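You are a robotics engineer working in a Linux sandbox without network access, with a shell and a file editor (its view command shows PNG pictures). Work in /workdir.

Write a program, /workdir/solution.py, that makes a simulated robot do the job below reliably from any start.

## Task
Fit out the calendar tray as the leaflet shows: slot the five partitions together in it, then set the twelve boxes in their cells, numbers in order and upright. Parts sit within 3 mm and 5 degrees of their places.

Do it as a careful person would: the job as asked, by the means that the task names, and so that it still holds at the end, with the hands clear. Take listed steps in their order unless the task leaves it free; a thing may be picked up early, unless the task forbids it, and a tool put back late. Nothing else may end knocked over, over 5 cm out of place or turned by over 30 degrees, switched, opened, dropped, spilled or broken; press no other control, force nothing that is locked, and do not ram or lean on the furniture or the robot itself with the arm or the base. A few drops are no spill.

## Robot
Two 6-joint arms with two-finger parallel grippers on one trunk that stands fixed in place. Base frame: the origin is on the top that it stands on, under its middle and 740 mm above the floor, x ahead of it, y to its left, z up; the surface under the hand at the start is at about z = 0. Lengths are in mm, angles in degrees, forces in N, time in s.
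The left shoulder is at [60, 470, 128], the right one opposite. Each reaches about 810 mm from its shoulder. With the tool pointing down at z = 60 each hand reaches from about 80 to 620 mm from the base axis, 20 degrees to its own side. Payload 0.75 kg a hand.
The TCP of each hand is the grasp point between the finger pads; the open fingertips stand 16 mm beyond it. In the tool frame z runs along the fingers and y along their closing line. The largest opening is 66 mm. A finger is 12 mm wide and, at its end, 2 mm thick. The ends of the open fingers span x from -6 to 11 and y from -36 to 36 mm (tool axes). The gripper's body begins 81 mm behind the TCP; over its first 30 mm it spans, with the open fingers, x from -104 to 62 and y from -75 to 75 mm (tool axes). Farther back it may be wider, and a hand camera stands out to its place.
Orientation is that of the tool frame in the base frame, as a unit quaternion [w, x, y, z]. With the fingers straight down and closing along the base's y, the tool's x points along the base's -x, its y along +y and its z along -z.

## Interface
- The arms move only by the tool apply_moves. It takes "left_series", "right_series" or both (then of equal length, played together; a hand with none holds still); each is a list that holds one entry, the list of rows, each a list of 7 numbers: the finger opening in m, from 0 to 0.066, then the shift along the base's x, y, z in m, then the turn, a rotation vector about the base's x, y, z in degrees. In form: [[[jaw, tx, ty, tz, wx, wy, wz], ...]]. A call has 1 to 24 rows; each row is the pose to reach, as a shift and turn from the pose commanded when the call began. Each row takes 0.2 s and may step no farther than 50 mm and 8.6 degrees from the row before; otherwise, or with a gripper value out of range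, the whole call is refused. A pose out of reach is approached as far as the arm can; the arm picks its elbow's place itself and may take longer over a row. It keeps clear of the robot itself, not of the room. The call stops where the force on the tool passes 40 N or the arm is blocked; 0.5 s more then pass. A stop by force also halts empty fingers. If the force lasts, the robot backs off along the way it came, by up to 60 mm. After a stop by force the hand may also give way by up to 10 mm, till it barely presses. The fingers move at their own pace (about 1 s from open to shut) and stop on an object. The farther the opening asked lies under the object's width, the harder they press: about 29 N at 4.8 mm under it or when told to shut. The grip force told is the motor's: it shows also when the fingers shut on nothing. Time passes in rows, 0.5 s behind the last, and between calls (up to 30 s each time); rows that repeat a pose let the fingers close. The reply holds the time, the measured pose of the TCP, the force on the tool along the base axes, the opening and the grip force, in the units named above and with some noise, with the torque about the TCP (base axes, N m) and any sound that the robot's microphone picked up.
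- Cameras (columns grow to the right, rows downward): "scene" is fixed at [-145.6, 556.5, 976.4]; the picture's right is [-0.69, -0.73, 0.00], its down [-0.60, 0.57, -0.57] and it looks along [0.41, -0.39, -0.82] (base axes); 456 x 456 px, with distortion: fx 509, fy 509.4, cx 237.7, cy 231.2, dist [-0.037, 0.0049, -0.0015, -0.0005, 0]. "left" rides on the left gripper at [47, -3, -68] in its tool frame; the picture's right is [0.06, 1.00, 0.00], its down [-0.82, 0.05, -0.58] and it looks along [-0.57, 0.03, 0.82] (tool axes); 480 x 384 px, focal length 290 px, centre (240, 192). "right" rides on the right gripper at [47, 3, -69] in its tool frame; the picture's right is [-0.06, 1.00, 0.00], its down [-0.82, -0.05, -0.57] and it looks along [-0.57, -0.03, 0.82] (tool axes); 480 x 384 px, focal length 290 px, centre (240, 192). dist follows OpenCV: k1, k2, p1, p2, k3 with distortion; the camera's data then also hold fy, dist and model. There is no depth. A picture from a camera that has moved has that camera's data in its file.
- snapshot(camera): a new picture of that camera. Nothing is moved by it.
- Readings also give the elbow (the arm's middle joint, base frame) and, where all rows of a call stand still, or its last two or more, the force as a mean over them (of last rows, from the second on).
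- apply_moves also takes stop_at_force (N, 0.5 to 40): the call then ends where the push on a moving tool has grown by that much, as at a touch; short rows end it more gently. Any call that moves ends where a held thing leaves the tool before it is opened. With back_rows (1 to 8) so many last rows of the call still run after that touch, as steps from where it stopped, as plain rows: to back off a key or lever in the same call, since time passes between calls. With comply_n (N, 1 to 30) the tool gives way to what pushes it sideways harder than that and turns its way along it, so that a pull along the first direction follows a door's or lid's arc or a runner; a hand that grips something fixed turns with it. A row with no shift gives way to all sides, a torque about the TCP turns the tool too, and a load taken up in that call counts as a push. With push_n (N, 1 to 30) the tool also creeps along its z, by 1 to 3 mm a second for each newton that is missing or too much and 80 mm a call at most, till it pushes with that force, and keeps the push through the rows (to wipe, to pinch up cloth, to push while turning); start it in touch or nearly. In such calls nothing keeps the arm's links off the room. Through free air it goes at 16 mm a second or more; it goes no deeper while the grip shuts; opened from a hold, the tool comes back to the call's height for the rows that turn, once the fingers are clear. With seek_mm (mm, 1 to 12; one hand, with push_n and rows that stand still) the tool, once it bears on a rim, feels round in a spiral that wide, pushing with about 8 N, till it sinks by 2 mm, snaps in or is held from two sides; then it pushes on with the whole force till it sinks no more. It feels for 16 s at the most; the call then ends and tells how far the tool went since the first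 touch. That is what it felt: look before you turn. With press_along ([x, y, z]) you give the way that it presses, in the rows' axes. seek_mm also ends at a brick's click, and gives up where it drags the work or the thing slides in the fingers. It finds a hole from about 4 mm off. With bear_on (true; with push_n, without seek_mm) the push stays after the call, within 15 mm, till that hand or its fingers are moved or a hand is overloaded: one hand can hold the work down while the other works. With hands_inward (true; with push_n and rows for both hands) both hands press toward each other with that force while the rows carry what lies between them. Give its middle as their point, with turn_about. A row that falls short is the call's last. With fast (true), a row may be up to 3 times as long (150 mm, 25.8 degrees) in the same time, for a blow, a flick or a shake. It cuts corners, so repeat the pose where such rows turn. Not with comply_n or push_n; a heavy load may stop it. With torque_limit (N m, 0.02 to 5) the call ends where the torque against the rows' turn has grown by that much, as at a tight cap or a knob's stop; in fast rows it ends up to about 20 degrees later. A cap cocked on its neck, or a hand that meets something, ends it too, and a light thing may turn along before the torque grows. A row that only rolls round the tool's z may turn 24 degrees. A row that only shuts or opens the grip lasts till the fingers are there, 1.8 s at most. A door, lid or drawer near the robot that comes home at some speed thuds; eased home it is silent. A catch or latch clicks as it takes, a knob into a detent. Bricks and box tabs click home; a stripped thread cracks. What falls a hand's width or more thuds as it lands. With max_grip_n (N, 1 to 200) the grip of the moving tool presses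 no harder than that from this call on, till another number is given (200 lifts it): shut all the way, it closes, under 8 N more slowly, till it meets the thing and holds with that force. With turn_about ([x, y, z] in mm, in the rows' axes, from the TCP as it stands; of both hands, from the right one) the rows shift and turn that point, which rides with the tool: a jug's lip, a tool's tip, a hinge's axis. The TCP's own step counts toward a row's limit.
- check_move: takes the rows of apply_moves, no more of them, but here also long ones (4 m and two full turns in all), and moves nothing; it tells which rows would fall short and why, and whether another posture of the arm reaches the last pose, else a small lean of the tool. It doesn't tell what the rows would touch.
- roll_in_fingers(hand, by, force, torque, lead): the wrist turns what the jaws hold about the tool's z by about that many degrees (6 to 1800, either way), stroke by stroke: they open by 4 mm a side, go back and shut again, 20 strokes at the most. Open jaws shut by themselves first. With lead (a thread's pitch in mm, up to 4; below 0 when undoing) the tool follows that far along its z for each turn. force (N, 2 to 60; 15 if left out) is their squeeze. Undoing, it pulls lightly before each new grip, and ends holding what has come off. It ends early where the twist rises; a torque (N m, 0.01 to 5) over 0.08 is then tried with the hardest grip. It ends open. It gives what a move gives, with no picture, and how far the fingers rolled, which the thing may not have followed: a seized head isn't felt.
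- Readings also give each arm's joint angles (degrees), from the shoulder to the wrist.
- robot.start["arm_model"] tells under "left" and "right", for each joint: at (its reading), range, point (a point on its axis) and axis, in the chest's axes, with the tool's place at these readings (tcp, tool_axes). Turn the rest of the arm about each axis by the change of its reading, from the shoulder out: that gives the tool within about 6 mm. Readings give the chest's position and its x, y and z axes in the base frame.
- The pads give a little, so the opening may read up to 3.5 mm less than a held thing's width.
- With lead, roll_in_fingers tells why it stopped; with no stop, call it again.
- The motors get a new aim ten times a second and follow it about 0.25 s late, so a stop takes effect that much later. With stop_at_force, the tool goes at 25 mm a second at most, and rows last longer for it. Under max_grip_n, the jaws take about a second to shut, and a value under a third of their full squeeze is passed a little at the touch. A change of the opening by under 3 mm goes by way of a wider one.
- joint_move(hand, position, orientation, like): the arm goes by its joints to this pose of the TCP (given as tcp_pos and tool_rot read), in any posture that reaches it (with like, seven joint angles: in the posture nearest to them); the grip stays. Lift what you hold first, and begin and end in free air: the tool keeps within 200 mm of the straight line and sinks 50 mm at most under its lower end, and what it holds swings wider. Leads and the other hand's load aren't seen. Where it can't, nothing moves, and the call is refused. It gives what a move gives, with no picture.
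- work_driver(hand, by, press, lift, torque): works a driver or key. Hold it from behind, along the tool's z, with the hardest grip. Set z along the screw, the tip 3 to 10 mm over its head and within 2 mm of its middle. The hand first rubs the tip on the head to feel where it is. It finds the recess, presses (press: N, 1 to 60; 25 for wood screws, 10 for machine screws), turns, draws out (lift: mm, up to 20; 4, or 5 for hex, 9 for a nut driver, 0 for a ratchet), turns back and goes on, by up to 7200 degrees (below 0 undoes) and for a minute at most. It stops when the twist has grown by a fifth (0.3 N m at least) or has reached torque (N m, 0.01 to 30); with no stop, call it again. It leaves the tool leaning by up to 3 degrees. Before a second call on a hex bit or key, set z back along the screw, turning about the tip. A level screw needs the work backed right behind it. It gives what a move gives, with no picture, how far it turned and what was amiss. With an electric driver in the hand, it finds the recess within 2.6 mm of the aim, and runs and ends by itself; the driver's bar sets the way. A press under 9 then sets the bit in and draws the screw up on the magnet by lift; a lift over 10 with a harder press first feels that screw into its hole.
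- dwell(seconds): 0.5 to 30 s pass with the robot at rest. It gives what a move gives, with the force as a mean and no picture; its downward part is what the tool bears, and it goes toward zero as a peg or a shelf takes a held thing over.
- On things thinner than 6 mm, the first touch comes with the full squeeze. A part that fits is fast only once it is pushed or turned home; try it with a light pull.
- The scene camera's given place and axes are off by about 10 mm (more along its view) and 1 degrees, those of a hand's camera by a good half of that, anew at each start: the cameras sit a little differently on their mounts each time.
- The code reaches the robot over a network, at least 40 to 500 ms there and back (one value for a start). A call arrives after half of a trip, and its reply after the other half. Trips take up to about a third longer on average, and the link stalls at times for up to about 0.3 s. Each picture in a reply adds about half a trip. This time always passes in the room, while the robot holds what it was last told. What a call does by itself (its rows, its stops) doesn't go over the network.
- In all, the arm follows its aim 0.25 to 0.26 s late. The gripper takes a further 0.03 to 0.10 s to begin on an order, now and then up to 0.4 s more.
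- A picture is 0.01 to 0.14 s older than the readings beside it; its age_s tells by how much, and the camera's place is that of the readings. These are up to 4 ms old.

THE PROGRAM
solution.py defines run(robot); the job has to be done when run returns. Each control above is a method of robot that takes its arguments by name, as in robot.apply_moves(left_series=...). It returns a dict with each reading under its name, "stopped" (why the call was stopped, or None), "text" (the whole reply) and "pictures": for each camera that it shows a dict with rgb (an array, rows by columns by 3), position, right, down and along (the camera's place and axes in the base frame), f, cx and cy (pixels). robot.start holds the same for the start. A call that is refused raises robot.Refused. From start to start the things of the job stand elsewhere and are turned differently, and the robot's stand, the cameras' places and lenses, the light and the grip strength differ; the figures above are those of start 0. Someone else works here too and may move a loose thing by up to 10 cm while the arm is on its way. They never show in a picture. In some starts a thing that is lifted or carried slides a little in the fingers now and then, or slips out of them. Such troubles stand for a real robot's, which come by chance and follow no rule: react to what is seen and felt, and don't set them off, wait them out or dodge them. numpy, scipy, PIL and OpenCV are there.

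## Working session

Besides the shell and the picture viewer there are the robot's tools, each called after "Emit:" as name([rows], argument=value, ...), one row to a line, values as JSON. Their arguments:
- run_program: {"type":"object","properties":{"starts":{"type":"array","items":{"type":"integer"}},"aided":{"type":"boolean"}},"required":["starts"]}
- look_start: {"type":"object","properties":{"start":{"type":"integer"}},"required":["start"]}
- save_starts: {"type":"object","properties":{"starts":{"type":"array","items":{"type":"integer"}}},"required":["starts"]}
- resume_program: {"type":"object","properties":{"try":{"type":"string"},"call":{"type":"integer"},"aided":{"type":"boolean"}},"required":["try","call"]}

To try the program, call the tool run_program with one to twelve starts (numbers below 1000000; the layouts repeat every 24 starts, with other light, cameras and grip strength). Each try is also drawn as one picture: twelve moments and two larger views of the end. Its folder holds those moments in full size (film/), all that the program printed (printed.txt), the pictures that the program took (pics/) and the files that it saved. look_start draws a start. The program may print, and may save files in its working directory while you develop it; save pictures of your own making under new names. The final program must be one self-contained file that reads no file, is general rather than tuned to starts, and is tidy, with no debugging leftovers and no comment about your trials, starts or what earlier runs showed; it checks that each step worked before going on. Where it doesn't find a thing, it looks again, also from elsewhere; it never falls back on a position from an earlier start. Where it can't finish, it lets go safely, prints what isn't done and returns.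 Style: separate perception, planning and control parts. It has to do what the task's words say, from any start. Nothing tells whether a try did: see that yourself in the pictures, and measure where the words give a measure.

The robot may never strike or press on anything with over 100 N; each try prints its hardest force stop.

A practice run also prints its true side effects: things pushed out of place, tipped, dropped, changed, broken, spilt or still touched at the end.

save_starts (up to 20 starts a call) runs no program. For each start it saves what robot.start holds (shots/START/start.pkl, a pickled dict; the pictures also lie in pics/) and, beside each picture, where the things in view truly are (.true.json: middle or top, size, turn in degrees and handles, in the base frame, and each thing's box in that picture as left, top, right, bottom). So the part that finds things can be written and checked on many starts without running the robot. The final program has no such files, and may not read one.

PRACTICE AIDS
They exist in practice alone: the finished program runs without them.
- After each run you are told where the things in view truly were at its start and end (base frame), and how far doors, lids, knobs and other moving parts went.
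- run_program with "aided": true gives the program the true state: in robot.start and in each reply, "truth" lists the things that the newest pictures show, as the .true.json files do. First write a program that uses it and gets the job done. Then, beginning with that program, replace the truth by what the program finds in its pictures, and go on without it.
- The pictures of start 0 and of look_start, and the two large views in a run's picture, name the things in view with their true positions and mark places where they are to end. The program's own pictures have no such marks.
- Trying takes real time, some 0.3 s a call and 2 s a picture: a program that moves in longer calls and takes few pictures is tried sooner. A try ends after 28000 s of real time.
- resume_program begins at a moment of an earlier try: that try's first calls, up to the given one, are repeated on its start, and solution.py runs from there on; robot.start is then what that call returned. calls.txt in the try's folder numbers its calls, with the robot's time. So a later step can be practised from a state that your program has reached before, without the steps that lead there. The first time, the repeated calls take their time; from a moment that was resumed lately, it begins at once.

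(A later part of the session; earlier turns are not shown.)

Emit:
run_program(starts=[0,1,2,3,5,6,7,8,9,10,11,12], aided=true)

```text
start 0: the program ran to its end; ended at 1403 s after 649 calls; force stops 0; side effects: none; picture: runs/018_start0/film.png
truly, at the start (base frame, mm): long partition middle [440.0, 395.0, 21.0], turned -102.0 degrees; long partition middle [475.0, 388.0, 21.0], turned -102.0 degrees; short partition middle [401.0, -223.0, 21.0], turned -87.0 degrees; short partition middle [437.0, -221.0, 21.0], turned -87.0 degrees; short partition middle [473.0, -219.0, 21.0], turned -87.0 degrees; number one box middle [474.0, -67.0, 26.0], turned 38.0 degrees; number two box middle [245.0, 292.0, 26.0], turned 142.0 degrees; number three box middle [511.0, -353.0, 26.0], turned 52.0 degrees; number four box middle [226.0, -267.0, 26.0], turned 1.0 degrees; number five box middle [161.0, 117.0, 26.0], turned 85.0 degrees; number six box middle [302.0, -155.0, 26.0], turned -115.0 degrees; number seven box middle [461.0, 219.0, 26.0], turned 120.0 degrees; number eight box middle [485.0, 26.0, 26.0], turned 174.0 degrees; number nine box middle [131.0, -87.0, 26.0], turned -97.0 degrees; number ten box middle [232.0, 442.0, 26.0], turned -118.0 degrees; number eleven box middle [370.0, -355.0, 26.0], turned 74.0 degrees
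truly, at the end (base frame, mm): long partition middle [301.0, 71.0, 26.0], turned 90.0 degrees; long partition middle [348.0, 71.0, 26.0], turned 90.0 degrees; short partition middle [324.0, 130.0, 26.0], turned -180.0 degrees; short partition middle [324.0, 71.0, 26.0], turned -180.0 degrees; short partition middle [324.0, 12.0, 26.0], turned -180.0 degrees; number one box middle [374.0, 155.0, 36.0], turned -90.0 degrees; number two box middle [375.0, 100.0, 36.0], turned -90.0 degrees; number three box middle [375.0, 42.0, 36.0], turned -90.0 degrees; number four box middle [375.0, -12.0, 36.0], turned -90.0 degrees; number five box middle [324.0, 154.0, 36.0], turned -90.0 degrees; number six box middle [324.0, 101.0, 36.0], turned -90.0 degrees; number seven box middle [325.0, 42.0, 36.0], turned -90.0 degrees; number eight box middle [324.0, -12.0, 36.0], turned -90.0 degrees; number nine box middle [274.0, 154.0, 36.0], turned -90.0 degrees; number ten box middle [275.0, 101.0, 36.0], turned -90.0 degrees; number eleven box middle [275.0, 42.0, 36.0], turned -90.0 degrees
free 0 calls 649 cpu 39 {'B0+': 12, 'P0+': 7, 'pressb': 3}

start 1: the program ran to its end; ended at 1175 s after 587 calls; force stops 0; side effects: none; picture: runs/018_start1/film.png
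truly, at the start (base frame, mm): long partition middle [372.0, 277.0, 21.0], turned -95.0 degrees; long partition middle [407.0, 274.0, 21.0], turned -95.0 degrees; short partition middle [401.0, -309.0, 21.0], turned -102.0 degrees; short partition middle [436.0, -317.0, 21.0], turned -102.0 degrees; short partition middle [471.0, -324.0, 21.0], turned -102.0 degrees; number one box middle [289.0, -364.0, 26.0], turned -82.0 degrees; number two box middle [99.0, 35.0, 26.0], turned -128.0 degrees; number three box middle [165.0, -345.0, 26.0], turned -122.0 degrees; number four box middle [307.0, -220.0, 26.0], turned -74.0 degrees; number five box middle [111.0, -52.0, 26.0], turned 57.0 degrees; number six box middle [174.0, -214.0, 26.0], turned 80.0 degrees; number seven box middle [158.0, 216.0, 26.0], turned -47.0 degrees; number eight box middle [204.0, 302.0, 26.0], turned 75.0 degrees; number nine box middle [454.0, -462.0, 26.0], turned -109.0 degrees; number ten box middle [297.0, 448.0, 26.0], turned 6.0 degrees; number eleven box middle [283.0, -447.0, 26.0], turned 110.0 degrees
truly, at the end (base frame, mm): long partition middle [301.0, -29.0, 26.0], turned 90.0 degrees; long partition middle [348.0, -29.0, 26.0], turned 90.0 degrees; short partition middle [325.0, -30.0, 26.0], turned -180.0 degrees; short partition middle [325.0, -88.0, 26.0], turned -180.0 degrees; number one box middle [374.0, 55.0, 36.0], turned -90.0 degrees; number two box middle [375.0, 0.0, 36.0], turned -90.0 degrees; number three box middle [375.0, -59.0, 36.0], turned -90.0 degrees; number four box middle [375.0, -112.0, 36.0], turned -90.0 degrees; number five box middle [324.0, 54.0, 36.0], turned -90.0 degrees; number six box middle [325.0, 1.0, 36.0], turned -90.0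 degrees; number seven box middle [325.0, -59.0, 36.0], turned -90.0 degrees; number eight box middle [326.0, -114.0, 36.0], turned -90.0 degrees; number nine box middle [275.0, 55.0, 36.0], turned -90.0 degrees; number ten box middle [274.0, 1.0, 36.0], turned -90.0 degrees; number eleven box middle [275.0, -59.0, 36.0], turned -90.0 degrees; number twelve box middle [276.0, -113.0, 36.0], turned -90.0 degrees
free 0 calls 587 cpu 41 {'B0+': 12, 'P0+': 5}

start 2: the program ran to its end; ended at 1209 s after 563 calls; force stops 0; side effects: none; picture: runs/018_start2/film.png
truly, at the start (base frame, mm): long partition middle [353.0, 231.0, 21.0], turned -62.0 degrees; long partition middle [385.0, 248.0, 21.0], turned -62.0 degrees; short partition middle [364.0, -303.0, 21.0], turned -85.0 degrees; short partition middle [399.0, -301.0, 21.0], turned -85.0 degrees; short partition middle [435.0, -298.0, 21.0], turned -85.0 degrees; number one box middle [97.0, -86.0, 26.0], turned -90.0 degrees; number two box middle [187.0, 146.0, 26.0], turned 155.0 degrees; number three box middle [114.0, -234.0, 26.0], turned -147.0 degrees; number four box middle [522.0, -344.0, 26.0], turned 2.0 degrees; number five box middle [522.0, 243.0, 26.0], turned 6.0 degrees; number six box middle [384.0, -445.0, 26.0], turned -74.0 degrees; number seven box middle [334.0, 448.0, 26.0], turned 115.0 degrees; number eight box middle [133.0, 51.0, 26.0], turned -126.0 degrees; number nine box middle [475.0, -166.0, 26.0], turned 49.0 degrees; number ten box middle [206.0, 396.0, 26.0], turned 179.0 degrees; number eleven box middle [198.0, -224.0, 26.0], turned -104.0 degrees
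truly, at the end (base frame, mm): long partition middle [301.0, -30.0, 26.0], turned 90.0 degrees; long partition middle [348.0, -30.0, 26.0], turned 90.0 degrees; short partition middle [324.0, -89.0, 26.0], turned -180.0 degrees; short partition middle [324.0, -29.0, 26.0], turned -180.0 degrees; short partition middle [324.0, 29.0, 26.0], turned 180.0 degrees; number one box middle [374.0, 54.0, 36.0], turned -90.0 degrees; number two box middle [375.0, 0.0, 36.0], turned -90.0 degrees; number three box middle [375.0, -59.0, 36.0], turned -90.0 degrees; number four box middle [375.0, -113.0, 36.0], turned -90.0 degrees; number five box middle [325.0, 53.0, 36.0], turned -90.0 degrees; number six box middle [324.0, 0.0, 36.0], turned -90.0 degrees; number seven box middle [324.0, -59.0, 36.0], turned -90.0 degrees; number eight box middle [325.0, -113.0, 36.0], turned -90.0 degrees; number nine box middle [275.0, 54.0, 36.0], turned -90.0 degrees; number ten box middle [274.0, 1.0, 36.0], turned -90.0 degrees; number eleven box middle [274.0, -59.0, 36.0], turned -90.0 degrees
free 0 calls 563 cpu 35 {'B0+': 12, 'P0+': 5, 'pressb': 1}

start 3: the program ran to its end; ended at 1313 s after 696 calls; force stops 0; side effects: none; picture: runs/018_start3/film.png
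truly, at the start (base frame, mm): long partition middle [441.0, 343.0, 21.0], turned -92.0 degrees; long partition middle [477.0, 342.0, 21.0], turned -92.0 degrees; short partition middle [414.0, -216.0, 21.0], turned -77.0 degrees; short partition middle [449.0, -208.0, 21.0], turned -77.0 degrees; short partition middle [484.0, -201.0, 21.0], turned -77.0 degrees; number one box middle [171.0, -229.0, 26.0], turned 44.0 degrees; number two box middle [196.0, 235.0, 26.0], turned -81.0 degrees; number three box middle [125.0, -346.0, 26.0], turned 91.0 degrees; number four box middle [133.0, 6.0, 26.0], turned -178.0 degrees; number five box middle [304.0, 284.0, 26.0], turned 75.0 degrees; number six box middle [304.0, -200.0, 26.0], turned 84.0 degrees; number seven box middle [197.0, 548.0, 26.0], turned -46.0 degrees; number eight box middle [220.0, 381.0, 26.0], turned -20.0 degrees; number nine box middle [447.0, -46.0, 26.0], turned -178.0 degrees; number ten box middle [364.0, 497.0, 26.0], turned -82.0 degrees; number eleven box middle [289.0, -347.0, 26.0], turned 96.0 degrees
truly, at the end (base frame, mm): long partition middle [348.0, 69.0, 26.0], turned 90.0 degrees; long partition middle [301.0, 69.0, 26.0], turned 90.0 degrees; short partition middle [324.0, 69.0, 26.0], turned -180.0 degrees; short partition middle [324.0, 10.0, 26.0], turned 180.0 degrees; number two box middle [374.0, 98.0, 36.0], turned -90.0 degrees; number three box middle [374.0, 39.0, 36.0], turned -90.0 degrees; number four box middle [374.0, -14.0, 36.0], turned -90.0 degrees; number five box middle [324.0, 152.0, 36.0], turned -90.0 degrees; number six box middle [325.0, 99.0, 36.0], turned -90.0 degrees; number seven box middle [324.0, 39.0, 36.0], turned -90.0 degrees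; number eight box middle [324.0, -14.0, 36.0], turned -90.0 degrees; number nine box middle [274.0, 153.0, 36.0], turned -90.0 degrees; number ten box middle [275.0, 99.0, 36.0], turned -90.0 degrees; number eleven box middle [274.0, 40.0, 36.0], turned -90.0 degrees; number twelve box middle [274.0, -15.0, 36.0], turned -90.0 degrees; long partition holder middle [459.0, 343.0, 9.0], turned -91.0 degrees
free 0 calls 696 cpu 45 {'B0+': 11, 'B0-': 1, 'B1+': 1, 'P0+': 6, 'P0-': 1, 'P1+': 1, 'pressb': 1}

start 5: the program ran to its end; ended at 413 s after 230 calls; force stops 0; side effects: calendar short0 is still touched; calendar long1 does not stay where it was left; calendar long0 does not stay where it was left; calendar short0 does not stay where it was left; picture: runs/018_start5/film.png
truly, at the start (base frame, mm): long partition middle [448.0, 406.0, 21.0], turned -78.0 degrees; long partition middle [483.0, 413.0, 21.0], turned -78.0 degrees; short partition middle [421.0, -214.0, 21.0], turned -97.0 degrees; short partition middle [457.0, -219.0, 21.0], turned -97.0 degrees; short partition middle [492.0, -223.0, 21.0], turned -97.0 degrees; number one box middle [261.0, -116.0, 26.0], turned 89.0 degrees; number two box middle [84.0, 286.0, 26.0], turned -88.0 degrees; number three box middle [52.0, -302.0, 26.0], turned 74.0 degrees; number four box middle [613.0, -195.0, 26.0], turned 102.0 degrees; number five box middle [462.0, 252.0, 26.0], turned 105.0 degrees; number six box middle [344.0, -397.0, 26.0], turned 115.0 degrees; number seven box middle [96.0, 189.0, 26.0], turned 178.0 degrees; number eight box middle [481.0, 51.0, 26.0], turned 39.0 degrees; number nine box middle [127.0, 51.0, 26.0], turned -48.0 degrees; number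 ten box middle [330.0, 417.0, 26.0], turned -73.0 degrees; number eleven box middle [302.0, -208.0, 26.0], turned 27.0 degrees
truly, at the end (base frame, mm): long partition middle [301.0, -50.0, 79.0], turned 90.0 degrees; long partition middle [348.0, -50.0, 75.0], turned 90.0 degrees; short partition middle [325.0, 9.0, 93.0], turned -180.0 degrees; short partition middle [457.0, -219.0, 21.0], turned -98.0 degrees; short partition middle [492.0, -224.0, 21.0], turned -98.0 degrees; number one box middle [260.0, -116.0, 26.0], turned 89.0 degrees; number two box middle [84.0, 286.0, 26.0], turned -88.0 degrees; number three box middle [52.0, -302.0, 26.0], turned 74.0 degrees; number four box middle [613.0, -195.0, 26.0], turned 102.0 degrees; number five box middle [462.0, 252.0, 26.0], turned 105.0 degrees; number six box middle [344.0, -397.0, 26.0], turned 115.0 degrees; number seven box middle [96.0, 189.0, 26.0], turned 178.0 degrees; number eight box middle [481.0, 51.0, 26.0], turned 39.0 degrees; number nine box middle [127.0, 51.0, 26.0], turned -48.0 degrees; number ten box middle [330.0, 417.0, 26.0], turned -73.0 degrees; number eleven box middle [302.0, -208.0, 26.0], turned 27.0 degrees
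short partition: it can't be made out in the hand
line 1885, in _
    try: old(s,arm,watchers,target,attempt); ST['stat'][key+'+']+=1
         ~~~^^^^^^^^^^^^^^^^^^^^^^^^^^^^^^^
  File "solution.py", line 1658, in insert
    self.sight(arm, watchers, leeway=3)
    ~~~~~~~~~~^^^^^^^^^^^^^^^^^^^^^^^^^
  File "solution.py", line 1644, in sight
    raise Trouble("it can't be made out in the hand")
<run_path>.Trouble: it can't be made out in the hand

free 15 calls 230 cpu 27 {'P0+': 3, 'P0-': 2, 'P1-': 2, 'P2-': 2, 'P3-': 2, 'P4-': 2, 'P5-': 2, 'notthere': 1}

start 6: the program ran to its end; ended at 1077 s after 572 calls; force stops 0; side effects: none; picture: runs/018_start6/film.png
truly, at the start (base frame, mm): long partition middle [451.0, 282.0, 21.0], turned -89.0 degrees; long partition middle [487.0, 283.0, 21.0], turned -89.0 degrees; short partition middle [344.0, -293.0, 21.0], turned -82.0 degrees; short partition middle [379.0, -288.0, 21.0], turned -82.0 degrees; short partition middle [415.0, -284.0, 21.0], turned -82.0 degrees; number one box middle [253.0, -298.0, 26.0], turned -99.0 degrees; number two box middle [236.0, 285.0, 26.0], turned 169.0 degrees; number three box middle [480.0, -79.0, 26.0], turned 34.0 degrees; number four box middle [141.0, -284.0, 26.0], turned -101.0 degrees; number five box middle [313.0, 272.0, 26.0], turned -47.0 degrees; number six box middle [350.0, -420.0, 26.0], turned -147.0 degrees; number seven box middle [293.0, 421.0, 26.0], turned 114.0 degrees; number eight box middle [275.0, 166.0, 26.0], turned -80.0 degrees; number nine box middle [233.0, -474.0, 26.0], turned 179.0 degrees; number ten box middle [144.0, 32.0, 26.0], turned -176.0 degrees; number eleven box middle [127.0, -112.0, 26.0], turned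 31.0 degrees
truly, at the end (base frame, mm): long partition middle [348.0, -29.0, 26.0], turned 90.0 degrees; long partition middle [300.0, -29.0, 26.0], turned 90.0 degrees; short partition middle [324.0, -88.0, 26.0], turned 180.0 degrees; short partition middle [324.0, -29.0, 26.0], turned -180.0 degrees; short partition middle [324.0, 30.0, 26.0], turned 180.0 degrees; number one box middle [375.0, 55.0, 36.0], turned -90.0 degrees; number two box middle [373.0, 0.0, 36.0], turned -90.0 degrees; number three box middle [374.0, -59.0, 36.0], turned -90.0 degrees; number four box middle [373.0, -112.0, 36.0], turned -90.0 degrees; number five box middle [324.0, 54.0, 36.0], turned -91.0 degrees; number six box middle [323.0, 0.0, 36.0], turned -90.0 degrees; number seven box middle [324.0, -58.0, 36.0], turned -89.0 degrees; number eight box middle [325.0, -112.0, 36.0], turned -90.0 degrees; number nine box middle [274.0, 54.0, 36.0], turned -90.0 degrees; number ten box middle [274.0, 0.0, 36.0], turned -90.0 degrees; number eleven box middle [275.0, -59.0, 36.0], turned -90.0 degrees
free 0 calls 572 cpu 37 {'B0+': 12, 'P0+': 5}

start 7: the program ran to its end; ended at 1968 s after 1182 calls; force stops 0; side effects: none; picture: runs/018_start7/film.png
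truly, at the start (base frame, mm): long partition middle [447.0, 310.0, 21.0], turned -90.0 degrees; long partition middle [483.0, 310.0, 21.0], turned -90.0 degrees; short partition middle [413.0, -269.0, 21.0], turned -90.0 degrees; short partition middle [449.0, -269.0, 21.0], turned -90.0 degrees; short partition middle [485.0, -269.0, 21.0], turned -90.0 degrees; number two box middle [270.0, 506.0, 26.0], turned 87.0 degrees; number three box middle [130.0, -233.0, 26.0], turned 17.0 degrees; number four box middle [148.0, 5.0, 26.0], turned 142.0 degrees; number five box middle [354.0, 241.0, 26.0], turned 77.0 degrees; number six box middle [407.0, -406.0, 26.0], turned 67.0 degrees; number seven box middle [170.0, 122.0, 26.0], turned 42.0 degrees; number eight box middle [475.0, 20.0, 26.0], turned 105.0 degrees; number nine box middle [329.0, -220.0, 26.0], turned -78.0 degrees; number ten box middle [372.0, 471.0, 26.0], turned -20.0 degrees; number eleven box middle [245.0, -341.0, 26.0], turned -48.0 degrees; number twelve box middle [159.0, 361.0, 26.0], turned -47.0 degrees
truly, at the end (base frame, mm): long partition middle [348.0, 20.0, 26.0], turned 90.0 degrees; long partition middle [301.0, 19.0, 26.0], turned 90.0 degrees; short partition middle [324.0, 78.0, 26.0], turned 180.0 degrees; short partition middle [324.0, 20.0, 26.0], turned -180.0 degrees; short partition middle [324.0, -40.0, 26.0], turned 180.0 degrees; number one box middle [375.0, 102.0, 36.0], turned -90.0 degrees; number two box middle [270.0, 506.0, 26.0], turned 87.0 degrees; number three box middle [375.0, -10.0, 36.0], turned -90.0 degrees; number four box middle [375.0, -64.0, 36.0], turned -90.0 degrees; number five box middle [325.0, 102.0, 36.0], turned -90.0 degrees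; number six box middle [324.0, 49.0, 36.0], turned -90.0 degrees; number seven box middle [325.0, -11.0, 36.0], turned -90.0 degrees; number eight box middle [325.0, -64.0, 36.0], turned -90.0 degrees; number nine box middle [275.0, 103.0, 36.0], turned -90.0 degrees; number ten box middle [275.0, 49.0, 36.0], turned -90.0 degrees; number eleven box middle [275.0, -11.0, 36.0], turned -90.0 degrees
box 2: no box 2 is to be seen
box 2: no box 2 is to be seen
box 2: no box 2 is to be seen
box 2: no box 2 is to be seen
free 1 calls 1182 cpu 104 {'B0+': 10, 'B0-': 1, 'B1-': 1, 'B2-': 1, 'B3-': 1, 'B4+': 1, 'P0+': 6}

start 8: the program ran to its end; ended at 1430 s after 658 calls; force stops 0; side effects: none; picture: runs/018_start8/film.png
truly, at the start (base frame, mm): long partition middle [478.0, 289.0, 21.0], turned -93.0 degrees; long partition middle [514.0, 287.0, 21.0], turned -93.0 degrees; short partition middle [420.0, -283.0, 21.0], turned -94.0 degrees; short partition middle [456.0, -285.0, 21.0], turned -94.0 degrees; short partition middle [491.0, -288.0, 21.0], turned -94.0 degrees; number one box middle [469.0, -67.0, 26.0], turned -19.0 degrees; number two box middle [210.0, 282.0, 26.0], turned -35.0 degrees; number three box middle [281.0, -458.0, 26.0], turned 16.0 degrees; number four box middle [323.0, -292.0, 26.0], turned 50.0 degrees; number five box middle [157.0, -2.0, 26.0], turned -1.0 degrees; number six box middle [406.0, -471.0, 26.0], turned -107.0 degrees; number seven box middle [89.0, 105.0, 26.0], turned -19.0 degrees; number eight box middle [470.0, 51.0, 26.0], turned 86.0 degrees; number nine box middle [186.0, -205.0, 26.0], turned -106.0 degrees; number ten box middle [385.0, 436.0, 26.0], turned -33.0 degrees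; number eleven box middle [630.0, -287.0, 26.0], turned -167.0 degrees
truly, at the end (base frame, mm): long partition middle [348.0, -30.0, 26.0], turned 90.0 degrees; long partition middle [301.0, -30.0, 26.0], turned 90.0 degrees; short partition middle [325.0, 29.0, 26.0], turned 180.0 degrees; short partition middle [325.0, -31.0, 26.0], turned 180.0 degrees; short partition middle [325.0, -89.0, 26.0], turned 180.0 degrees; number one box middle [375.0, 53.0, 36.0], turned -90.0 degrees; number two box middle [375.0, -1.0, 36.0], turned -90.0 degrees; number three box middle [375.0, -60.0, 36.0], turned -90.0 degrees; number four box middle [375.0, -113.0, 36.0], turned -90.0 degrees; number five box middle [326.0, 53.0, 36.0], turned -90.0 degrees; number six box middle [324.0, -1.0, 36.0], turned -90.0 degrees; number seven box middle [325.0, -60.0, 36.0], turned -90.0 degrees; number eight box middle [326.0, -113.0, 36.0], turned -90.0 degrees; number nine box middle [275.0, 53.0, 36.0], turned -90.0 degrees; number ten box middle [275.0, -1.0, 36.0], turned -90.0 degrees; number eleven box middle [630.0, -287.0, 26.0], turned -166.0 degrees
box 11: there is no free way
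box 11: there is no free way
box 11: there is no free way
box 11: there is no free way
free 1 calls 658 cpu 40 {'B0+': 11, 'P0+': 4, 'P0-': 1, 'P1-': 1, 'P2-': 1, 'P3+': 1}

start 9: the program ran to its end; ended at 1265 s after 633 calls; force stops 0; side effects: none; picture: runs/018_start9/film.png
truly, at the start (base frame, mm): long partition middle [438.0, 384.0, 21.0], turned -84.0 degrees; long partition middle [474.0, 388.0, 21.0], turned -84.0 degrees; short partition middle [372.0, -236.0, 21.0], turned -110.0 degrees; short partition middle [406.0, -248.0, 21.0], turned -110.0 degrees; short partition middle [440.0, -261.0, 21.0], turned -110.0 degrees; number one box middle [483.0, 22.0, 26.0], turned 105.0 degrees; number two box middle [314.0, 346.0, 26.0], turned -177.0 degrees; number three box middle [515.0, -374.0, 26.0], turned -176.0 degrees; number four box middle [162.0, -121.0, 26.0], turned 115.0 degrees; number five box middle [192.0, 562.0, 26.0], turned 83.0 degrees; number six box middle [160.0, -317.0, 26.0], turned 24.0 degrees; number seven box middle [251.0, 479.0, 26.0], turned -104.0 degrees; number eight box middle [179.0, 215.0, 26.0], turned -159.0 degrees; number nine box middle [431.0, -416.0, 26.0], turned 51.0 degrees; number ten box middle [361.0, 247.0, 26.0], turned -63.0 degrees; number eleven box middle [237.0, -442.0, 26.0], turned 103.0 degrees
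truly, at the end (base frame, mm): long partition middle [302.0, 71.0, 26.0], turned 90.0 degrees; long partition middle [349.0, 71.0, 26.0], turned 90.0 degrees; short partition middle [326.0, 129.0, 26.0], turned 180.0 degrees; short partition middle [325.0, 71.0, 26.0], turned 180.0 degrees; short partition middle [325.0, 12.0, 26.0], turned 180.0 degrees; number one box middle [376.0, 154.0, 36.0], turned -90.0 degrees; number two box middle [376.0, 100.0, 36.0], turned -90.0 degrees; number three box middle [375.0, 41.0, 36.0], turned -90.0 degrees; number four box middle [375.0, -12.0, 36.0], turned -90.0 degrees; number five box middle [325.0, 154.0, 36.0], turned -90.0 degrees; number six box middle [325.0, 100.0, 36.0], turned -90.0 degrees; number seven box middle [326.0, 41.0, 36.0], turned -90.0 degrees; number eight box middle [326.0, -14.0, 36.0], turned -90.0 degrees; number nine box middle [276.0, 154.0, 36.0], turned -90.0 degrees; number ten box middle [275.0, 100.0, 36.0], turned -90.0 degrees; number eleven box middle [275.0, 42.0, 36.0], turned -90.0 degrees
free 0 calls 633 cpu 39 {'B0+': 12, 'P0+': 7}

start 10: the program ran to its end; ended at 1915 s after 1144 calls; force stops 0; side effects: none; picture: runs/018_start10/film.png
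truly, at the start (base frame, mm): long partition middle [458.0, 244.0, 21.0], turned -102.0 degrees; long partition middle [493.0, 237.0, 21.0], turned -102.0 degrees; short partition middle [427.0, -367.0, 21.0], turned -89.0 degrees; short partition middle [463.0, -366.0, 21.0], turned -89.0 degrees; short partition middle [499.0, -366.0, 21.0], turned -89.0 degrees; number one box middle [136.0, -211.0, 26.0], turned 28.0 degrees; number two box middle [231.0, 152.0, 26.0], turned 61.0 degrees; number three box middle [176.0, -375.0, 26.0], turned 162.0 degrees; number four box middle [202.0, -511.0, 26.0], turned -118.0 degrees; number five box middle [341.0, 152.0, 26.0], turned -155.0 degrees; number six box middle [287.0, -582.0, 26.0], turned -135.0 degrees; number seven box middle [351.0, 344.0, 26.0], turned -17.0 degrees; number eight box middle [163.0, -38.0, 26.0], turned -10.0 degrees; number nine box middle [445.0, -504.0, 26.0], turned 100.0 degrees; number ten box middle [259.0, 309.0, 26.0], turned 91.0 degrees; number eleven box middle [487.0, -586.0, 26.0], turned 68.0 degrees
truly, at the end (base frame, mm): long partition middle [348.0, -80.0, 26.0], turned 90.0 degrees; long partition middle [301.0, -80.0, 26.0], turned 90.0 degrees; short partition middle [324.0, -21.0, 26.0], turned -180.0 degrees; short partition middle [325.0, -80.0, 26.0], turned -180.0 degrees; short partition middle [325.0, -139.0, 26.0], turned -180.0 degrees; number one box middle [375.0, 4.0, 36.0], turned -90.0 degrees; number two box middle [231.0, 152.0, 26.0], turned 61.0 degrees; number three box middle [374.0, -109.0, 36.0], turned -90.0 degrees; number four box middle [375.0, -163.0, 36.0], turned -90.0 degrees; number five box middle [325.0, 3.0, 36.0], turned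 -90.0 degrees; number six box middle [325.0, -50.0, 36.0], turned -90.0 degrees; number seven box middle [325.0, -109.0, 36.0], turned -90.0 degrees; number eight box middle [325.0, -163.0, 36.0], turned -90.0 degrees; number nine box middle [275.0, 4.0, 36.0], turned -90.0 degrees; number ten box middle [274.0, -51.0, 36.0], turned -90.0 degrees; number eleven box middle [274.0, -109.0, 36.0], turned -90.0 degrees
box 2: no box 2 is to be seen
box 2: no box 2 is to be seen
box 2: no box 2 is to be seen
box 2: no box 2 is to be seen
free 1 calls 1144 cpu 102 {'B0+': 11, 'P0+': 5, 'pressb': 3, 'pressl': 1}

start 11: the program ran to its end; ended at 2406 s after 1120 calls; force stops 0; side effects: none; picture: runs/018_start11/film.png
truly, at the start (base frame, mm): long partition middle [466.0, 241.0, 21.0], turned -90.0 degrees; long partition middle [502.0, 241.0, 21.0], turned -90.0 degrees; short partition middle [358.0, -346.0, 21.0], turned -64.0 degrees; short partition middle [391.0, -330.0, 21.0], turned -64.0 degrees; short partition middle [423.0, -315.0, 21.0], turned -64.0 degrees; number one box middle [211.0, -415.0, 26.0], turned -52.0 degrees; number two box middle [228.0, 414.0, 26.0], turned -47.0 degrees; number three box middle [487.0, -510.0, 26.0], turned -89.0 degrees; number four box middle [463.0, -159.0, 26.0], turned -174.0 degrees; number five box middle [334.0, 138.0, 26.0], turned 85.0 degrees; number six box middle [172.0, -327.0, 26.0], turned 87.0 degrees; number seven box middle [473.0, -28.0, 26.0], turned -157.0 degrees; number eight box middle [351.0, 231.0, 26.0], turned -101.0 degrees; number nine box middle [133.0, -40.0, 26.0], turned -102.0 degrees; number ten box middle [255.0, 234.0, 26.0], turned -32.0 degrees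; number eleven box middle [409.0, -511.0, 26.0], turned 88.0 degrees
truly, at the end (base frame, mm): long partition middle [348.0, -79.0, 26.0], turned 90.0 degrees; long partition middle [502.0, 241.0, 21.0], turned -90.0 degrees; short partition middle [324.0, -138.0, 26.0], turned 180.0 degrees; short partition middle [324.0, -79.0, 26.0], turned 180.0 degrees; short partition middle [325.0, -21.0, 26.0], turned 180.0 degrees; number one box middle [375.0, 5.0, 36.0], turned -90.0 degrees; number two box middle [374.0, -50.0, 36.0], turned -90.0 degrees; number three box middle [375.0, -109.0, 36.0], turned -90.0 degrees; number four box middle [375.0, -163.0, 36.0], turned -90.0 degrees; number five box middle [326.0, 4.0, 36.0], turned -90.0 degrees; number six box middle [325.0, -50.0, 36.0], turned -90.0 degrees; number seven box middle [325.0, -108.0, 36.0], turned -90.0 degrees; number eight box middle [325.0, -162.0, 36.0], turned -90.0 degrees; number nine box middle [275.0, 5.0, 36.0], turned -90.0 degrees; number ten box middle [276.0, -50.0, 36.0], turned -90.0 degrees; number eleven box middle [275.0, -108.0, 36.0], turned -90.0 degrees
long partition: no long partition is to be seen
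long partition: no long partition is to be seen
long partition: no long partition is to be seen
long partition: no long partition is to be seen
box 3: it isn't where it was
free 1 calls 1120 cpu 112 {'B0+': 12, 'P0+': 3, 'P0-': 1, 'P1-': 1, 'P2+': 1, 'notthere': 1}

start 12: the program ran to its end; ended at 1131 s after 585 calls; force stops 0; side effects: none; picture: runs/018_start12/film.png
truly, at the start (base frame, mm): long partition middle [479.0, 295.0, 21.0], turned -91.0 degrees; long partition middle [515.0, 294.0, 21.0], turned -91.0 degrees; short partition middle [398.0, -335.0, 21.0], turned -66.0 degrees; short partition middle [431.0, -320.0, 21.0], turned -66.0 degrees; short partition middle [464.0, -306.0, 21.0], turned -66.0 degrees; number one box middle [460.0, -485.0, 26.0], turned 45.0 degrees; number two box middle [343.0, 416.0, 26.0], turned 89.0 degrees; number three box middle [201.0, -334.0, 26.0], turned 26.0 degrees; number four box middle [315.0, -511.0, 26.0], turned -37.0 degrees; number five box middle [475.0, -30.0, 26.0], turned 6.0 degrees; number six box middle [83.0, -165.0, 26.0], turned -76.0 degrees; number seven box middle [110.0, 136.0, 26.0], turned -46.0 degrees; number eight box middle [191.0, 204.0, 26.0], turned -113.0 degrees; number nine box middle [127.0, -30.0, 26.0], turned 41.0 degrees; number ten box middle [336.0, 186.0, 26.0], turned -59.0 degrees; number eleven box middle [308.0, -301.0, 26.0], turned 10.0 degrees
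truly, at the end (base frame, mm): long partition middle [348.0, -29.0, 26.0], turned 90.0 degrees; long partition middle [301.0, -29.0, 26.0], turned 90.0 degrees; short partition middle [324.0, -88.0, 26.0], turned -180.0 degrees; short partition middle [324.0, -29.0, 26.0], turned -180.0 degrees; short partition middle [324.0, 30.0, 26.0], turned 180.0 degrees; number one box middle [374.0, 54.0, 36.0], turned -90.0 degrees; number two box middle [374.0, 1.0, 36.0], turned -90.0 degrees; number three box middle [374.0, -59.0, 36.0], turned -90.0 degrees; number four box middle [374.0, -112.0, 36.0], turned -90.0 degrees; number five box middle [324.0, 55.0, 36.0], turned -90.0 degrees; number six box middle [324.0, 1.0, 36.0], turned -90.0 degrees; number seven box middle [324.0, -58.0, 36.0], turned -90.0 degrees; number eight box middle [325.0, -113.0, 36.0], turned -90.0 degrees; number nine box middle [274.0, 55.0, 36.0], turned -90.0 degrees; number ten box middle [274.0, 1.0, 36.0], turned -90.0 degrees; number eleven box middle [274.0, -59.0, 36.0], turned -90.0 degrees
box 2: it isn't where it was
free 0 calls 585 cpu 38 {'B0+': 12, 'P0+': 5, 'notthere': 1, 'pressl': 1}
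```

```bash
cd /workdir; grep -n "== \|FAILED\|TROUBLE" runs/018_start5/dev.txt | head -8 | cut -c1-160; n=$(grep -n "INSERT FAILED" runs/018_start5/dev.txt | head -1 | cut -d: -f1); sed -n "$((n-16)),$((n+8))p" runs/018_start5/dev.txt | cut -c1-220
```

```text
52:== [49] long partition left from [481.63 414.7 ] 102 to [346.65  71.41] seat grip [-3.77  0.   23.7 ] lean 5
108:== [100] long partition left from [446.75 407.02] 102 to [299.65  71.36] seat grip [ 3.77  0.   23.7 ] lean 5
134:== [129] short partition right from [ 420.32 -213.03] 83 to [323.2   12.38] seat grip [-3.77  0.   23.7 ] lean 5
157:== [157] short partition left from [323.2   12.38] 0 to [323.09 130.38] seat grip [-3.77  0.   23.7 ] lean 5
173:  [174] INSERT FAILED it can't be made out in the hand
184:  [185] INSERT FAILED it can't be made out in the hand
190:  [190] INSERT FAILED it can't be made out in the hand
195:  [194] INSERT FAILED it can't be made out in the hand
== [157] short partition left from [323.2   12.38] 0 to [323.09 130.38] seat grip [-3.77  0.   23.7 ] lean 5
   [159] r at [ 248.4 -350.9  243. ] miss [ 0.17  0.2   1.78 -0.26 -0.32 -0.02] F [4 2 3] 18.2
   [160] l at [317.2  10.9 100.7] miss [-0.67 -0.   -0.81 -0.37 -0.57  0.11] F [0 0 2] 65.7
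  [161] refine short partition True [-0.16 -1.13  0.05  0.02  0.   -0.  ]
   [162] l at [316.8   8.7  75.7] miss [-1.06 -1.1  -0.2  -0.19  0.03 -0.14] F [ 0 -1  3] 18.1
   [163] l at [317.    9.8  64.4] miss [-0.94 -0.02 -0.51 -0.2   0.04 -0.25] F [ 0 -1  2] 18.1
   [164] l at [318.8  10.2  49.6] miss [ 0.74  0.35 -0.32  0.12 -0.26 -0.03] F [1 1 2] 18.1
   [165] l at [319.    9.8  36.1] miss [ 0.82 -0.08  0.17 -0.01 -0.35 -0.15] F [ 0 -1  2] 18.1
   [166] l at [319.2  10.7  36.4] miss [ 1.02  0.82  0.47  0.1   0.   -0.04] F [-3  5  0] 2.2
   [167] l at [320.5  10.9  44.7] miss [ 1.39  0.22 -1.69  0.24  0.21 -0.03] F [ 0  2 -4] 2.2
   [168] l at [321.    9.7  76.2] miss [ 2.08 -0.92  3.83 -0.17 -0.08 -0.13] F [ 2 -5 -2] 2.2
   [169] l at [318.2 130.6 106.8] miss [ 1.01  0.98 -6.22  0.7   0.41  0.16] F [ 2 -4  1] 2.2 rel [ 1.69  1.29 72.08  0.71 -3.3   0.13]
   [171] r at [405.3  -1.9 199. ] miss [ 0.52 -1.8   3.48  0.39 -0.64 -0.41] F [10  9  4] 65.6
   [172] l at [318.9 129.5 105.9] miss [ 1.57 -0.24  6.56 -0.57 -0.37 -0.15] F [0 0 2] 2.2 rel [ 2.53 -0.48 71.16 -0.57 -4.05 -0.11]
  [174] follow 3 [  0.98 137.41   0.99  74.88   0.49  76.53   0.83 212.27] slid [-0.73  0.74 -5.62 -0.28  0.87  0.14] rel [ 1.27  0.22 65.26 -1.02 -2.98  0.  ]
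  [174] follow 7.5 [  0.98 136.01   1.    74.88   0.47  77.55   0.83 212.26] slid [-0.74  0.74 -5.66 -0.28  0.91  0.15] rel [ 1.27  0.21 65.22 -1.02 -2.94  0.01]
  [174] INSERT FAILED it can't be made out in the hand
   [175] l at [319.1 129.  104.9] miss [ 0.34  0.15 -0.11 -0.15 -0.05 -0.09] F [ 1 -1  2] 2.2 rel [ 2.73 -1.1  70.14 -0.8  -4.15 -0.14]
   [176] l at [319.4 127.5 103.3] miss [ 0.22 -1.18  2.48 -0.11 -0.27 -0.17] F [ 0 -1  2] 2.2 rel [-0.49 -1.27 67.1  -0.11  3.42 -0.16]
  [178] follow 3 [  0.83  80.26   0.94  85.01   0.61  76.45   0.83 210.66] slid [-0.46  0.67 -5.42 -0.31  0.71  0.2 ] rel [-2.17 -0.83 61.98 -0.42  4.23 -0.03]
   [179] l at [320.3 127.4  97.3] miss [-0.31 -0.    1.44 -0.02 -0.   -0.19] F [ 1 -1  3] 2.2 rel [-1.13 -0.   56.03 -0.01  3.7  -0.18]
   [180] l at [320.7 127.2  86.3] miss [-0.04 -0.25  0.44 -0.28 -0.2  -0.06] F [ 0 -1  3] 2.2 rel [-0.81 -0.42 45.01 -0.28  3.51 -0.09]
   [181] l at [319.1 128.5  66.1] miss [-0.7   0.31  5.81 -0.43 -0.39  0.05] F [ 2 -2  4] 2.2 rel [-0.46  0.07 25.43 -0.44 -0.39  0.06]
   [182] l at [319.3 128.8  55.3] miss [-0.64  0.53  4.6  -0.22 -0.35 -0.03] F [-2  2 11] 2.2 rel [-0.4   0.39 14.64 -0.24 -0.36 -0.03]
   [183] l at [319.5 128.9  47.2] miss [-0.61  0.53  7.49 -0.49 -0.43 -0.02] F [-3  6 14] 2.2 rel [-0.34  0.27  6.5  -0.5  -0.43 -0.01]
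```

```bash
cd /workdir; for s in 7 10 11; do echo "--- $s"; grep "update:\|recognise.*False\|TROUBLE\|survey" runs/018_start$s/dev.txt | head -7 | cut -c1-700; done; echo; grep -h "STOPPED\|text:" runs/018_start*/dev.txt | sed 's/\[[0-9]*\]//' | cut -c1-100 | sort | uniq -c | sort -rn | head
```

```text
--- 7
  [45] update: gone [] new [('box 6', 412, -408, 68, 0.95), ('box 5', 351, 241, 78, 1.0), ('box 11', 248, -344, -47, 0.94), ('box 1', 258, -232, -2, 1.0), ('box 10', 367, 472, -18, 1.0), ('box 9', 332, -221, -77, 0.97), ('box 12', 156, 356, -46, 1.0), ('long partition', 480, 313, 91, 0.92), ('box 9', 262, 501, 88, 0.72), ('box 7', 168, 118, 42, 1.0), ('box 3', 133, -237, 18, 1.0), ('box 8', 476, 20, 105, 1.0), ('box 4', 149, 1, 143, 0.86), ('short partition', 416, -268, 90, 0.97), ('long partition', 445, 311, 91, 0.96), ('short partition', 452, -270, 90, 0.97), ('short partition', 488, -269, 90, 0.88)]
survey: tray [325.56  18.82   0.08] 17 parts
  [307] update: gone [] new []
  [330] update: gone [] new [('long partition', 725, 696, 90, 0.69)]
  [353] update: gone [] new []
  [376] update: gone [] new []
  [399] update: gone [] new []
--- 10
  [43] update: gone [] new [('box 7', 351, 345, -16, 0.98), ('box 10', 260, 310, 91, 1.0), ('box 5', 344, 154, -155, 1.0), ('box 6', 292, -580, -135, 1.0), ('short partition', 467, -364, 91, 0.97), ('long partition', 459, 247, 79, 0.98), ('box 7', 232, 154, 61, 0.91), ('box 9', 449, -502, 101, 1.0), ('box 3', 181, -374, 162, 1.0), ('box 12', 208, 436, 38, 1.0), ('long partition', 494, 240, 79, 0.93), ('box 11', 492, -584, 68, 0.95), ('box 1', 140, -210, 28, 1.0), ('box 4', 206, -509, -118, 1.0), ('box 8', 166, -37, -9, 1.0), ('short partition', 503, -364, 91, 0.92), ('short partition', 431, -365, 91, 1.0)]
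survey: tray [328.33 -78.4    0.06] 17 parts
  [263] update: gone [] new []
  [286] update: gone [] new []
  [310] update: gone [] new []
  [333] update: gone [] new []
  [357] update: gone [] new []
--- 11
  [43] update: gone [] new [('short partition', 360, -344, 116, 0.99), ('box 10', 256, 235, -32, 1.0), ('box 6', 173, -325, 87, 0.94), ('box 8', 353, 233, -101, 1.0), ('box 2', 230, 416, -47, 1.0), ('box 11', 411, -509, 88, 0.88), ('box 5', 336, 139, 86, 1.0), ('long partition', 467, 243, 90, 0.99), ('box 1', 213, -413, -52, 0.93), ('short partition', 503, 230, 90, 0.91), ('box 3', 489, -508, -89, 1.0), ('box 12', 138, 153, -89, 1.0), ('box 4', 465, -158, -174, 0.99), ('box 7', 475, -26, -157, 0.89), ('box 9', 135, -38, -102, 0.88), ('short partition', 392, -328, 116, 0.89), ('short partition', 423, -309, 116, 0.95)]
survey: tray [327.01 -78.33   0.07] 17 parts
  [97] update: gone [] new []
  [120] update: gone [] new []
  [144] update: gone [] new []
  [167] update: gone [] new []
  [190] update: gone [] new []
```

View /workdir/runs/018_start5/174follow3.png

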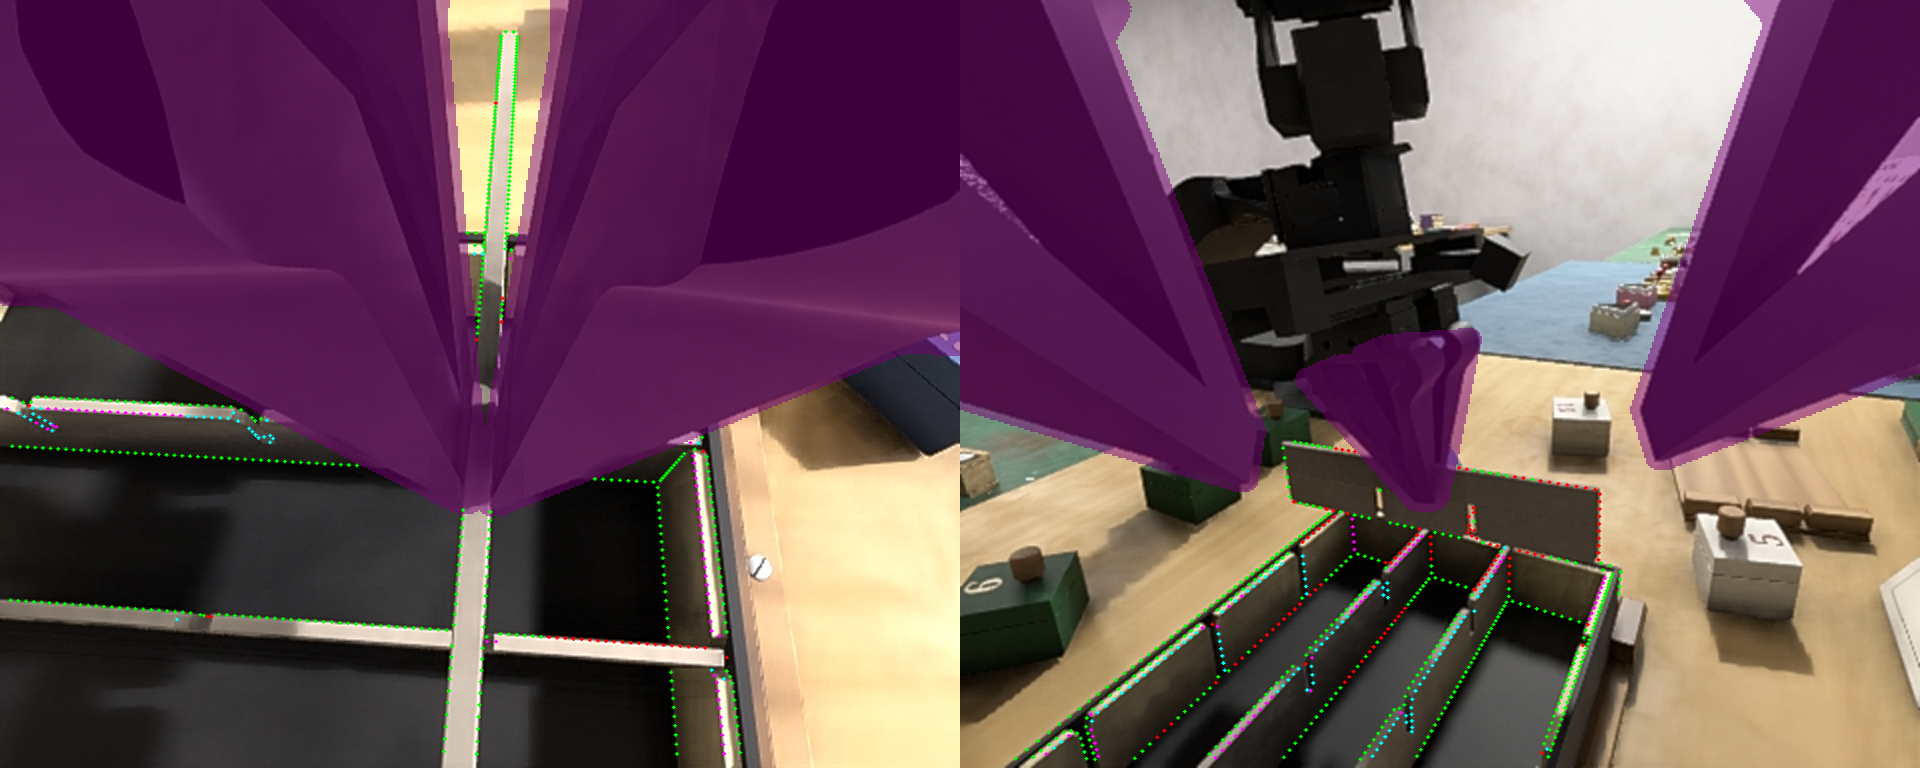

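```bash
cd /workdir; sed -n "182,200p" runs/018_start5/dev.txt | cut -c1-200; ls runs/018_start5 | grep png | head -30 | tr '\n' ' '
```

```text
  [185] follow 3 [  0.98  93.72   0.66 120.7    0.39  42.56   0.78 191.73] slid [ 1.15  0.    1.09 -0.14 -2.82 -0.02] rel [ 0.66 -0.42  7.07 -0.86 -3.42  0.03]
  [185] follow 7.5 [  0.85 104.33   0.68 119.73   0.25  41.99   0.77 190.12] slid [ 0.07  0.05  3.53 -0.19 -0.5  -0.11] rel [-0.44 -0.35  9.5  -0.92 -1.1  -0.07]
  [185] INSERT FAILED it can't be made out in the hand
   [186] l at [319.3 128.8  54.3] miss [-0.1   0.89 -2.49  0.37  0.23  0.12] F [ 0  0 -6] 2.2 rel [ 0.26  0.03 13.51 -0.2  -0.37  0.15]
   [187] l at [318.3 128.1 108.3] miss [-0.37  0.6  -2.48  0.29  0.39  0.18] F [ 0  0 -7] 2.2 rel [-0.12 -0.27 67.53 -0.27 -0.2   0.21]
   [188] l at [316.9 129.6 103.7] miss [-0.38  0.81 -0.85  0.13  0.1  -0.12] F [ 1 -1  1] 2.2 rel [ 0.42  0.89 63.74  0.14 -3.6  -0.12]
  [190] follow 3 [  0.82  69.26   0.    72.53   0.59  69.98   0.14 199.97] slid [ 0.19 -0.34  1.32  0.15 -2.75 -0.15] rel [ 0.09 -0.62 64.06  0.22 -6.33 -0.36]
  [190] follow 7.5 [  0.83  68.48   0.    72.54   0.58  69.98   0.14 199.11] slid [ 0.16 -0.34  1.35  0.16 -2.78 -0.15] rel [ 0.07 -0.6  64.09  0.22 -6.36 -0.36]
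  [190] INSERT FAILED it can't be made out in the hand
   [191] l at [317.5 128.7 109.2] miss [ 0.57  0.08 -1.    0.37  0.2   0.08] F [ 1  0 -6] 2.2 rel [ 0.99  0.19 69.24  0.39 -3.39 -0.03]
   [192] l at [319.8 128.5 104.6] miss [-0.02  0.77 -1.44  0.16  0.2  -0.03] F [0 0 0] 2.2 rel [-0.97  0.88 63.16  0.17  3.9  -0.03]
  [194] follow 3 [  0.89  67.72   0.01  85.17   0.55  77.57   0.18 202.14] slid [ 0.4  -0.28  1.59  0.22 -3.22 -0.08] rel [-1.77 -0.14 63.69  0.58  0.94 -0.3 ]
  [194] follow 7.5 [  0.89  68.89   0.    83.24   0.54  78.62   0.19 202.  ] slid [ 1.7  -0.24  2.24  0.24 -3.15 -0.08] rel [-0.42 -0.51 64.2   0.56  1.01 -0.29]
  [194] INSERT FAILED it can't be made out in the hand
   [195] l at [320.5 127.4 110.4] miss [ 1.04 -0.21 -0.91 -0.1  -0.09  0.05] F [ 0  0 -6] 2.2 rel [-0.1  -0.29 68.97  0.06  3.65  0.02]
   [196] l at [317.4 128.5 103.3] miss [ 0.12 -0.29 -1.25  0.12  0.22  0.11] F [-1  0 -1] 2.2 rel [ 0.84 -0.2  63.31  0.12 -3.49  0.11]
  [198] follow 3 [  0.81  68.23   0.    74.6    0.52  71.14   0.13 196.11] slid [ 0.81 -0.27  1.36  0.26 -3.04 -0.11] rel [ 0.79 -1.95 64.99  0.12 -6.45 -0.3 ]
  [198] follow 7.5 [  0.83  70.39   0.    74.6    0.56  68.97   0.12 195.88] slid [ 3.79 -0.21  2.72  0.26 -2.8  -0.12] rel [ 3.66 -1.83 66.16  0.16 -6.24 -0.31]
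  [198] INSERT FAILED it can't be made out in the hand
174follow3.png 174follow7.5.png 185follow3.png 185follow7.5.png 190follow3.png 190follow7.5.png 194follow3.png 194follow7.5.png 198follow3.png 198follow7.5.png 202follow3.png 202follow7.5.png 210follow3.png 210follow7.5.png 214follow3.png 214follow7.5.png 218follow3.png 218follow7.5.png 222follow3.png 222follow7.5.png 226follow3.png 226follow7.5.png 230follow3.png 230follow7.5.png 46recognise.png 98refine.png film.png 
```

```bash
cd /workdir; python - <<'E'
import re,glob,numpy as np
np.set_printoptions(linewidth=200,suppress=True,precision=1)
for d in sorted(glob.glob('runs/018*')):
    T=open(d+'/dev.txt').read().split('\n'); first=False; out=[]
    for l in T:
        if l.startswith('=='): first=True; nm=l.split()[2]
        if 'follow' in l and 'slid' in l:
            v=np.array(re.search(r'slid \[([^]]*)\]',l).group(1).split(),float)
            if np.linalg.norm(v[:3])>3 or np.linalg.norm(v[3:])>3: out.append(f'{l.split()[0]}{nm[0]}{"" if first else "*"}:{v}')
            first=False
    print(d[-7:],' '.join(out[:6]))
E
grep -h "FAILED" runs/018_start{3,7,8,11}/dev.txt | cut -c1-80; grep -B3 "PRESS" runs/018_start*/dev.txt | grep "seated" | cut -c9-230
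```

```text
_start0 [501]b:[-1.1  2.3 -2.  -2.8 -1.6 -5.5]
_start1 [427]b:[-0.2 -1.5 -0.1 -3.4  0.3 -0.5]
start10 [70]l*:[ 0.9 -0.1  0.  -0.  -3.4  0.1] [914]b:[ 0.1 -0.1 -3.1 -0.8  1.   0. ] [953]b:[-1.2 -1.  -3.6 -1.1 -0.1 -3. ]
start11 [719]s*:[-2.2 -0.1  0.6 -0.7  6.  -0.6]
start12 [321]b:[-0.5 -0.4 -4.3 -0.2  0.6  0.1] [361]b*:[-0.4 -6.5  2.6 -9.6  0.3 -2. ]
_start2 [464]b:[ 2.5 -0.1  2.7  0.5 -1.   0. ]
_start3 [579]b*:[ 5.1 -2.6  1.3 -3.6 -6.8  0.1]
_start5 [174]s:[-0.7  0.7 -5.6 -0.3  0.9  0.1] [174]s*:[-0.7  0.7 -5.7 -0.3  0.9  0.1] [178]s*:[-0.5  0.7 -5.4 -0.3  0.7  0.2] [185]s*:[ 0.1  0.1  3.5 -0.2 -0.5 -0.1] [194]s*:[ 0.4 -0.3  1.6  0.2 -3.2 -0.1] [194]s*:[ 1.7 -0.2  2.2  0.2 -3.1 -0.1]
_start6 
_start7 
_start8 
_start9 
  [211] INSERT FAILED it can't be made out in the hand
  [579] INSERT FAILED it has caught on an edge
  [885] INSERT FAILED something is in the way
  [887] INSERT FAILED something is in the way
  [892] INSERT FAILED something is in the way
  [895] INSERT FAILED something is in the way
  [67] INSERT FAILED it has caught on an edge
  [70] INSERT FAILED something is in the way
  [79] INSERT FAILED it has caught on an edge
  [708] INSERT FAILED it has caught on an edge
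  [719] INSERT FAILED it has caught on an edge
_start0/dev.txt-  [282] seated box 1 2 [  0.95  91.88   0.97 140.68   0.81   8.02   0.98 208.48] rel [ 0.51  0.08  3.54 -0.3  -1.14  0.16] sits False
_start0/dev.txt-  [349] seated box 3 2 [  0.95 105.37   0.97 191.62   1.    12.64   0.94 187.71] rel [ 0.3   0.07  3.06 -0.98 -1.87 -0.07] sits False
_start0/dev.txt-  [543] seated box 9 2 [  0.94  80.48   0.99  96.51   0.89   6.68   0.91 134.66] rel [ 0.88 -0.    3.58  0.23  0.5  -0.05] sits False
_start10/dev.txt-  [75] seated long partition 2 [  0.98  72.84   0.99 273.55   0.95  85.44   0.92 245.67] rel [ 0.86  0.34  7.19  0.24 -2.92 -0.12] sits False
_start10/dev.txt-  [829] seated box 3 2 [  0.86  75.28   0.96 291.53   0.39  11.05   0.91 223.74] rel [ 0.54  1.51  4.83  0.08 -0.15 -0.1 ] sits False
_start10/dev.txt-  [925] seated box 6 2 [  0.92  77.25   0.97 270.28   0.84  21.48   0.94 229.67] rel [-0.33  0.57  3.07  0.2  -1.91 -0.36] sits False
_start10/dev.txt-  [1024] seated box 9 2 [  0.93  73.99   0.94 261.22   0.6   21.5    0.66  30.72] rel [-0.75 -0.01  3.79 -0.73 -0.97  0.12] sits False
_start12/dev.txt-  [105] seated long partition 2 [  0.99 116.11   0.98 278.44   0.86  70.43   0.87 237.64] rel [-0.46 -0.23  5.28  0.22  2.3   0.02] sits False
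_start2/dev.txt-  [254] seated box 2 2 [  0.94  83.74   0.98 148.87   0.92  20.84   0.93 243.47] rel [ 0.27  0.73  3.38  1.07  1.3  -0.17] sits False
_start3/dev.txt-  [305] seated box 1 2 [  0.92  79.77   0.97 191.13   0.28   6.07   0.98 225.87] rel [ 1.29  0.11  3.93 -0.04  0.16 -0.15] sits False
```

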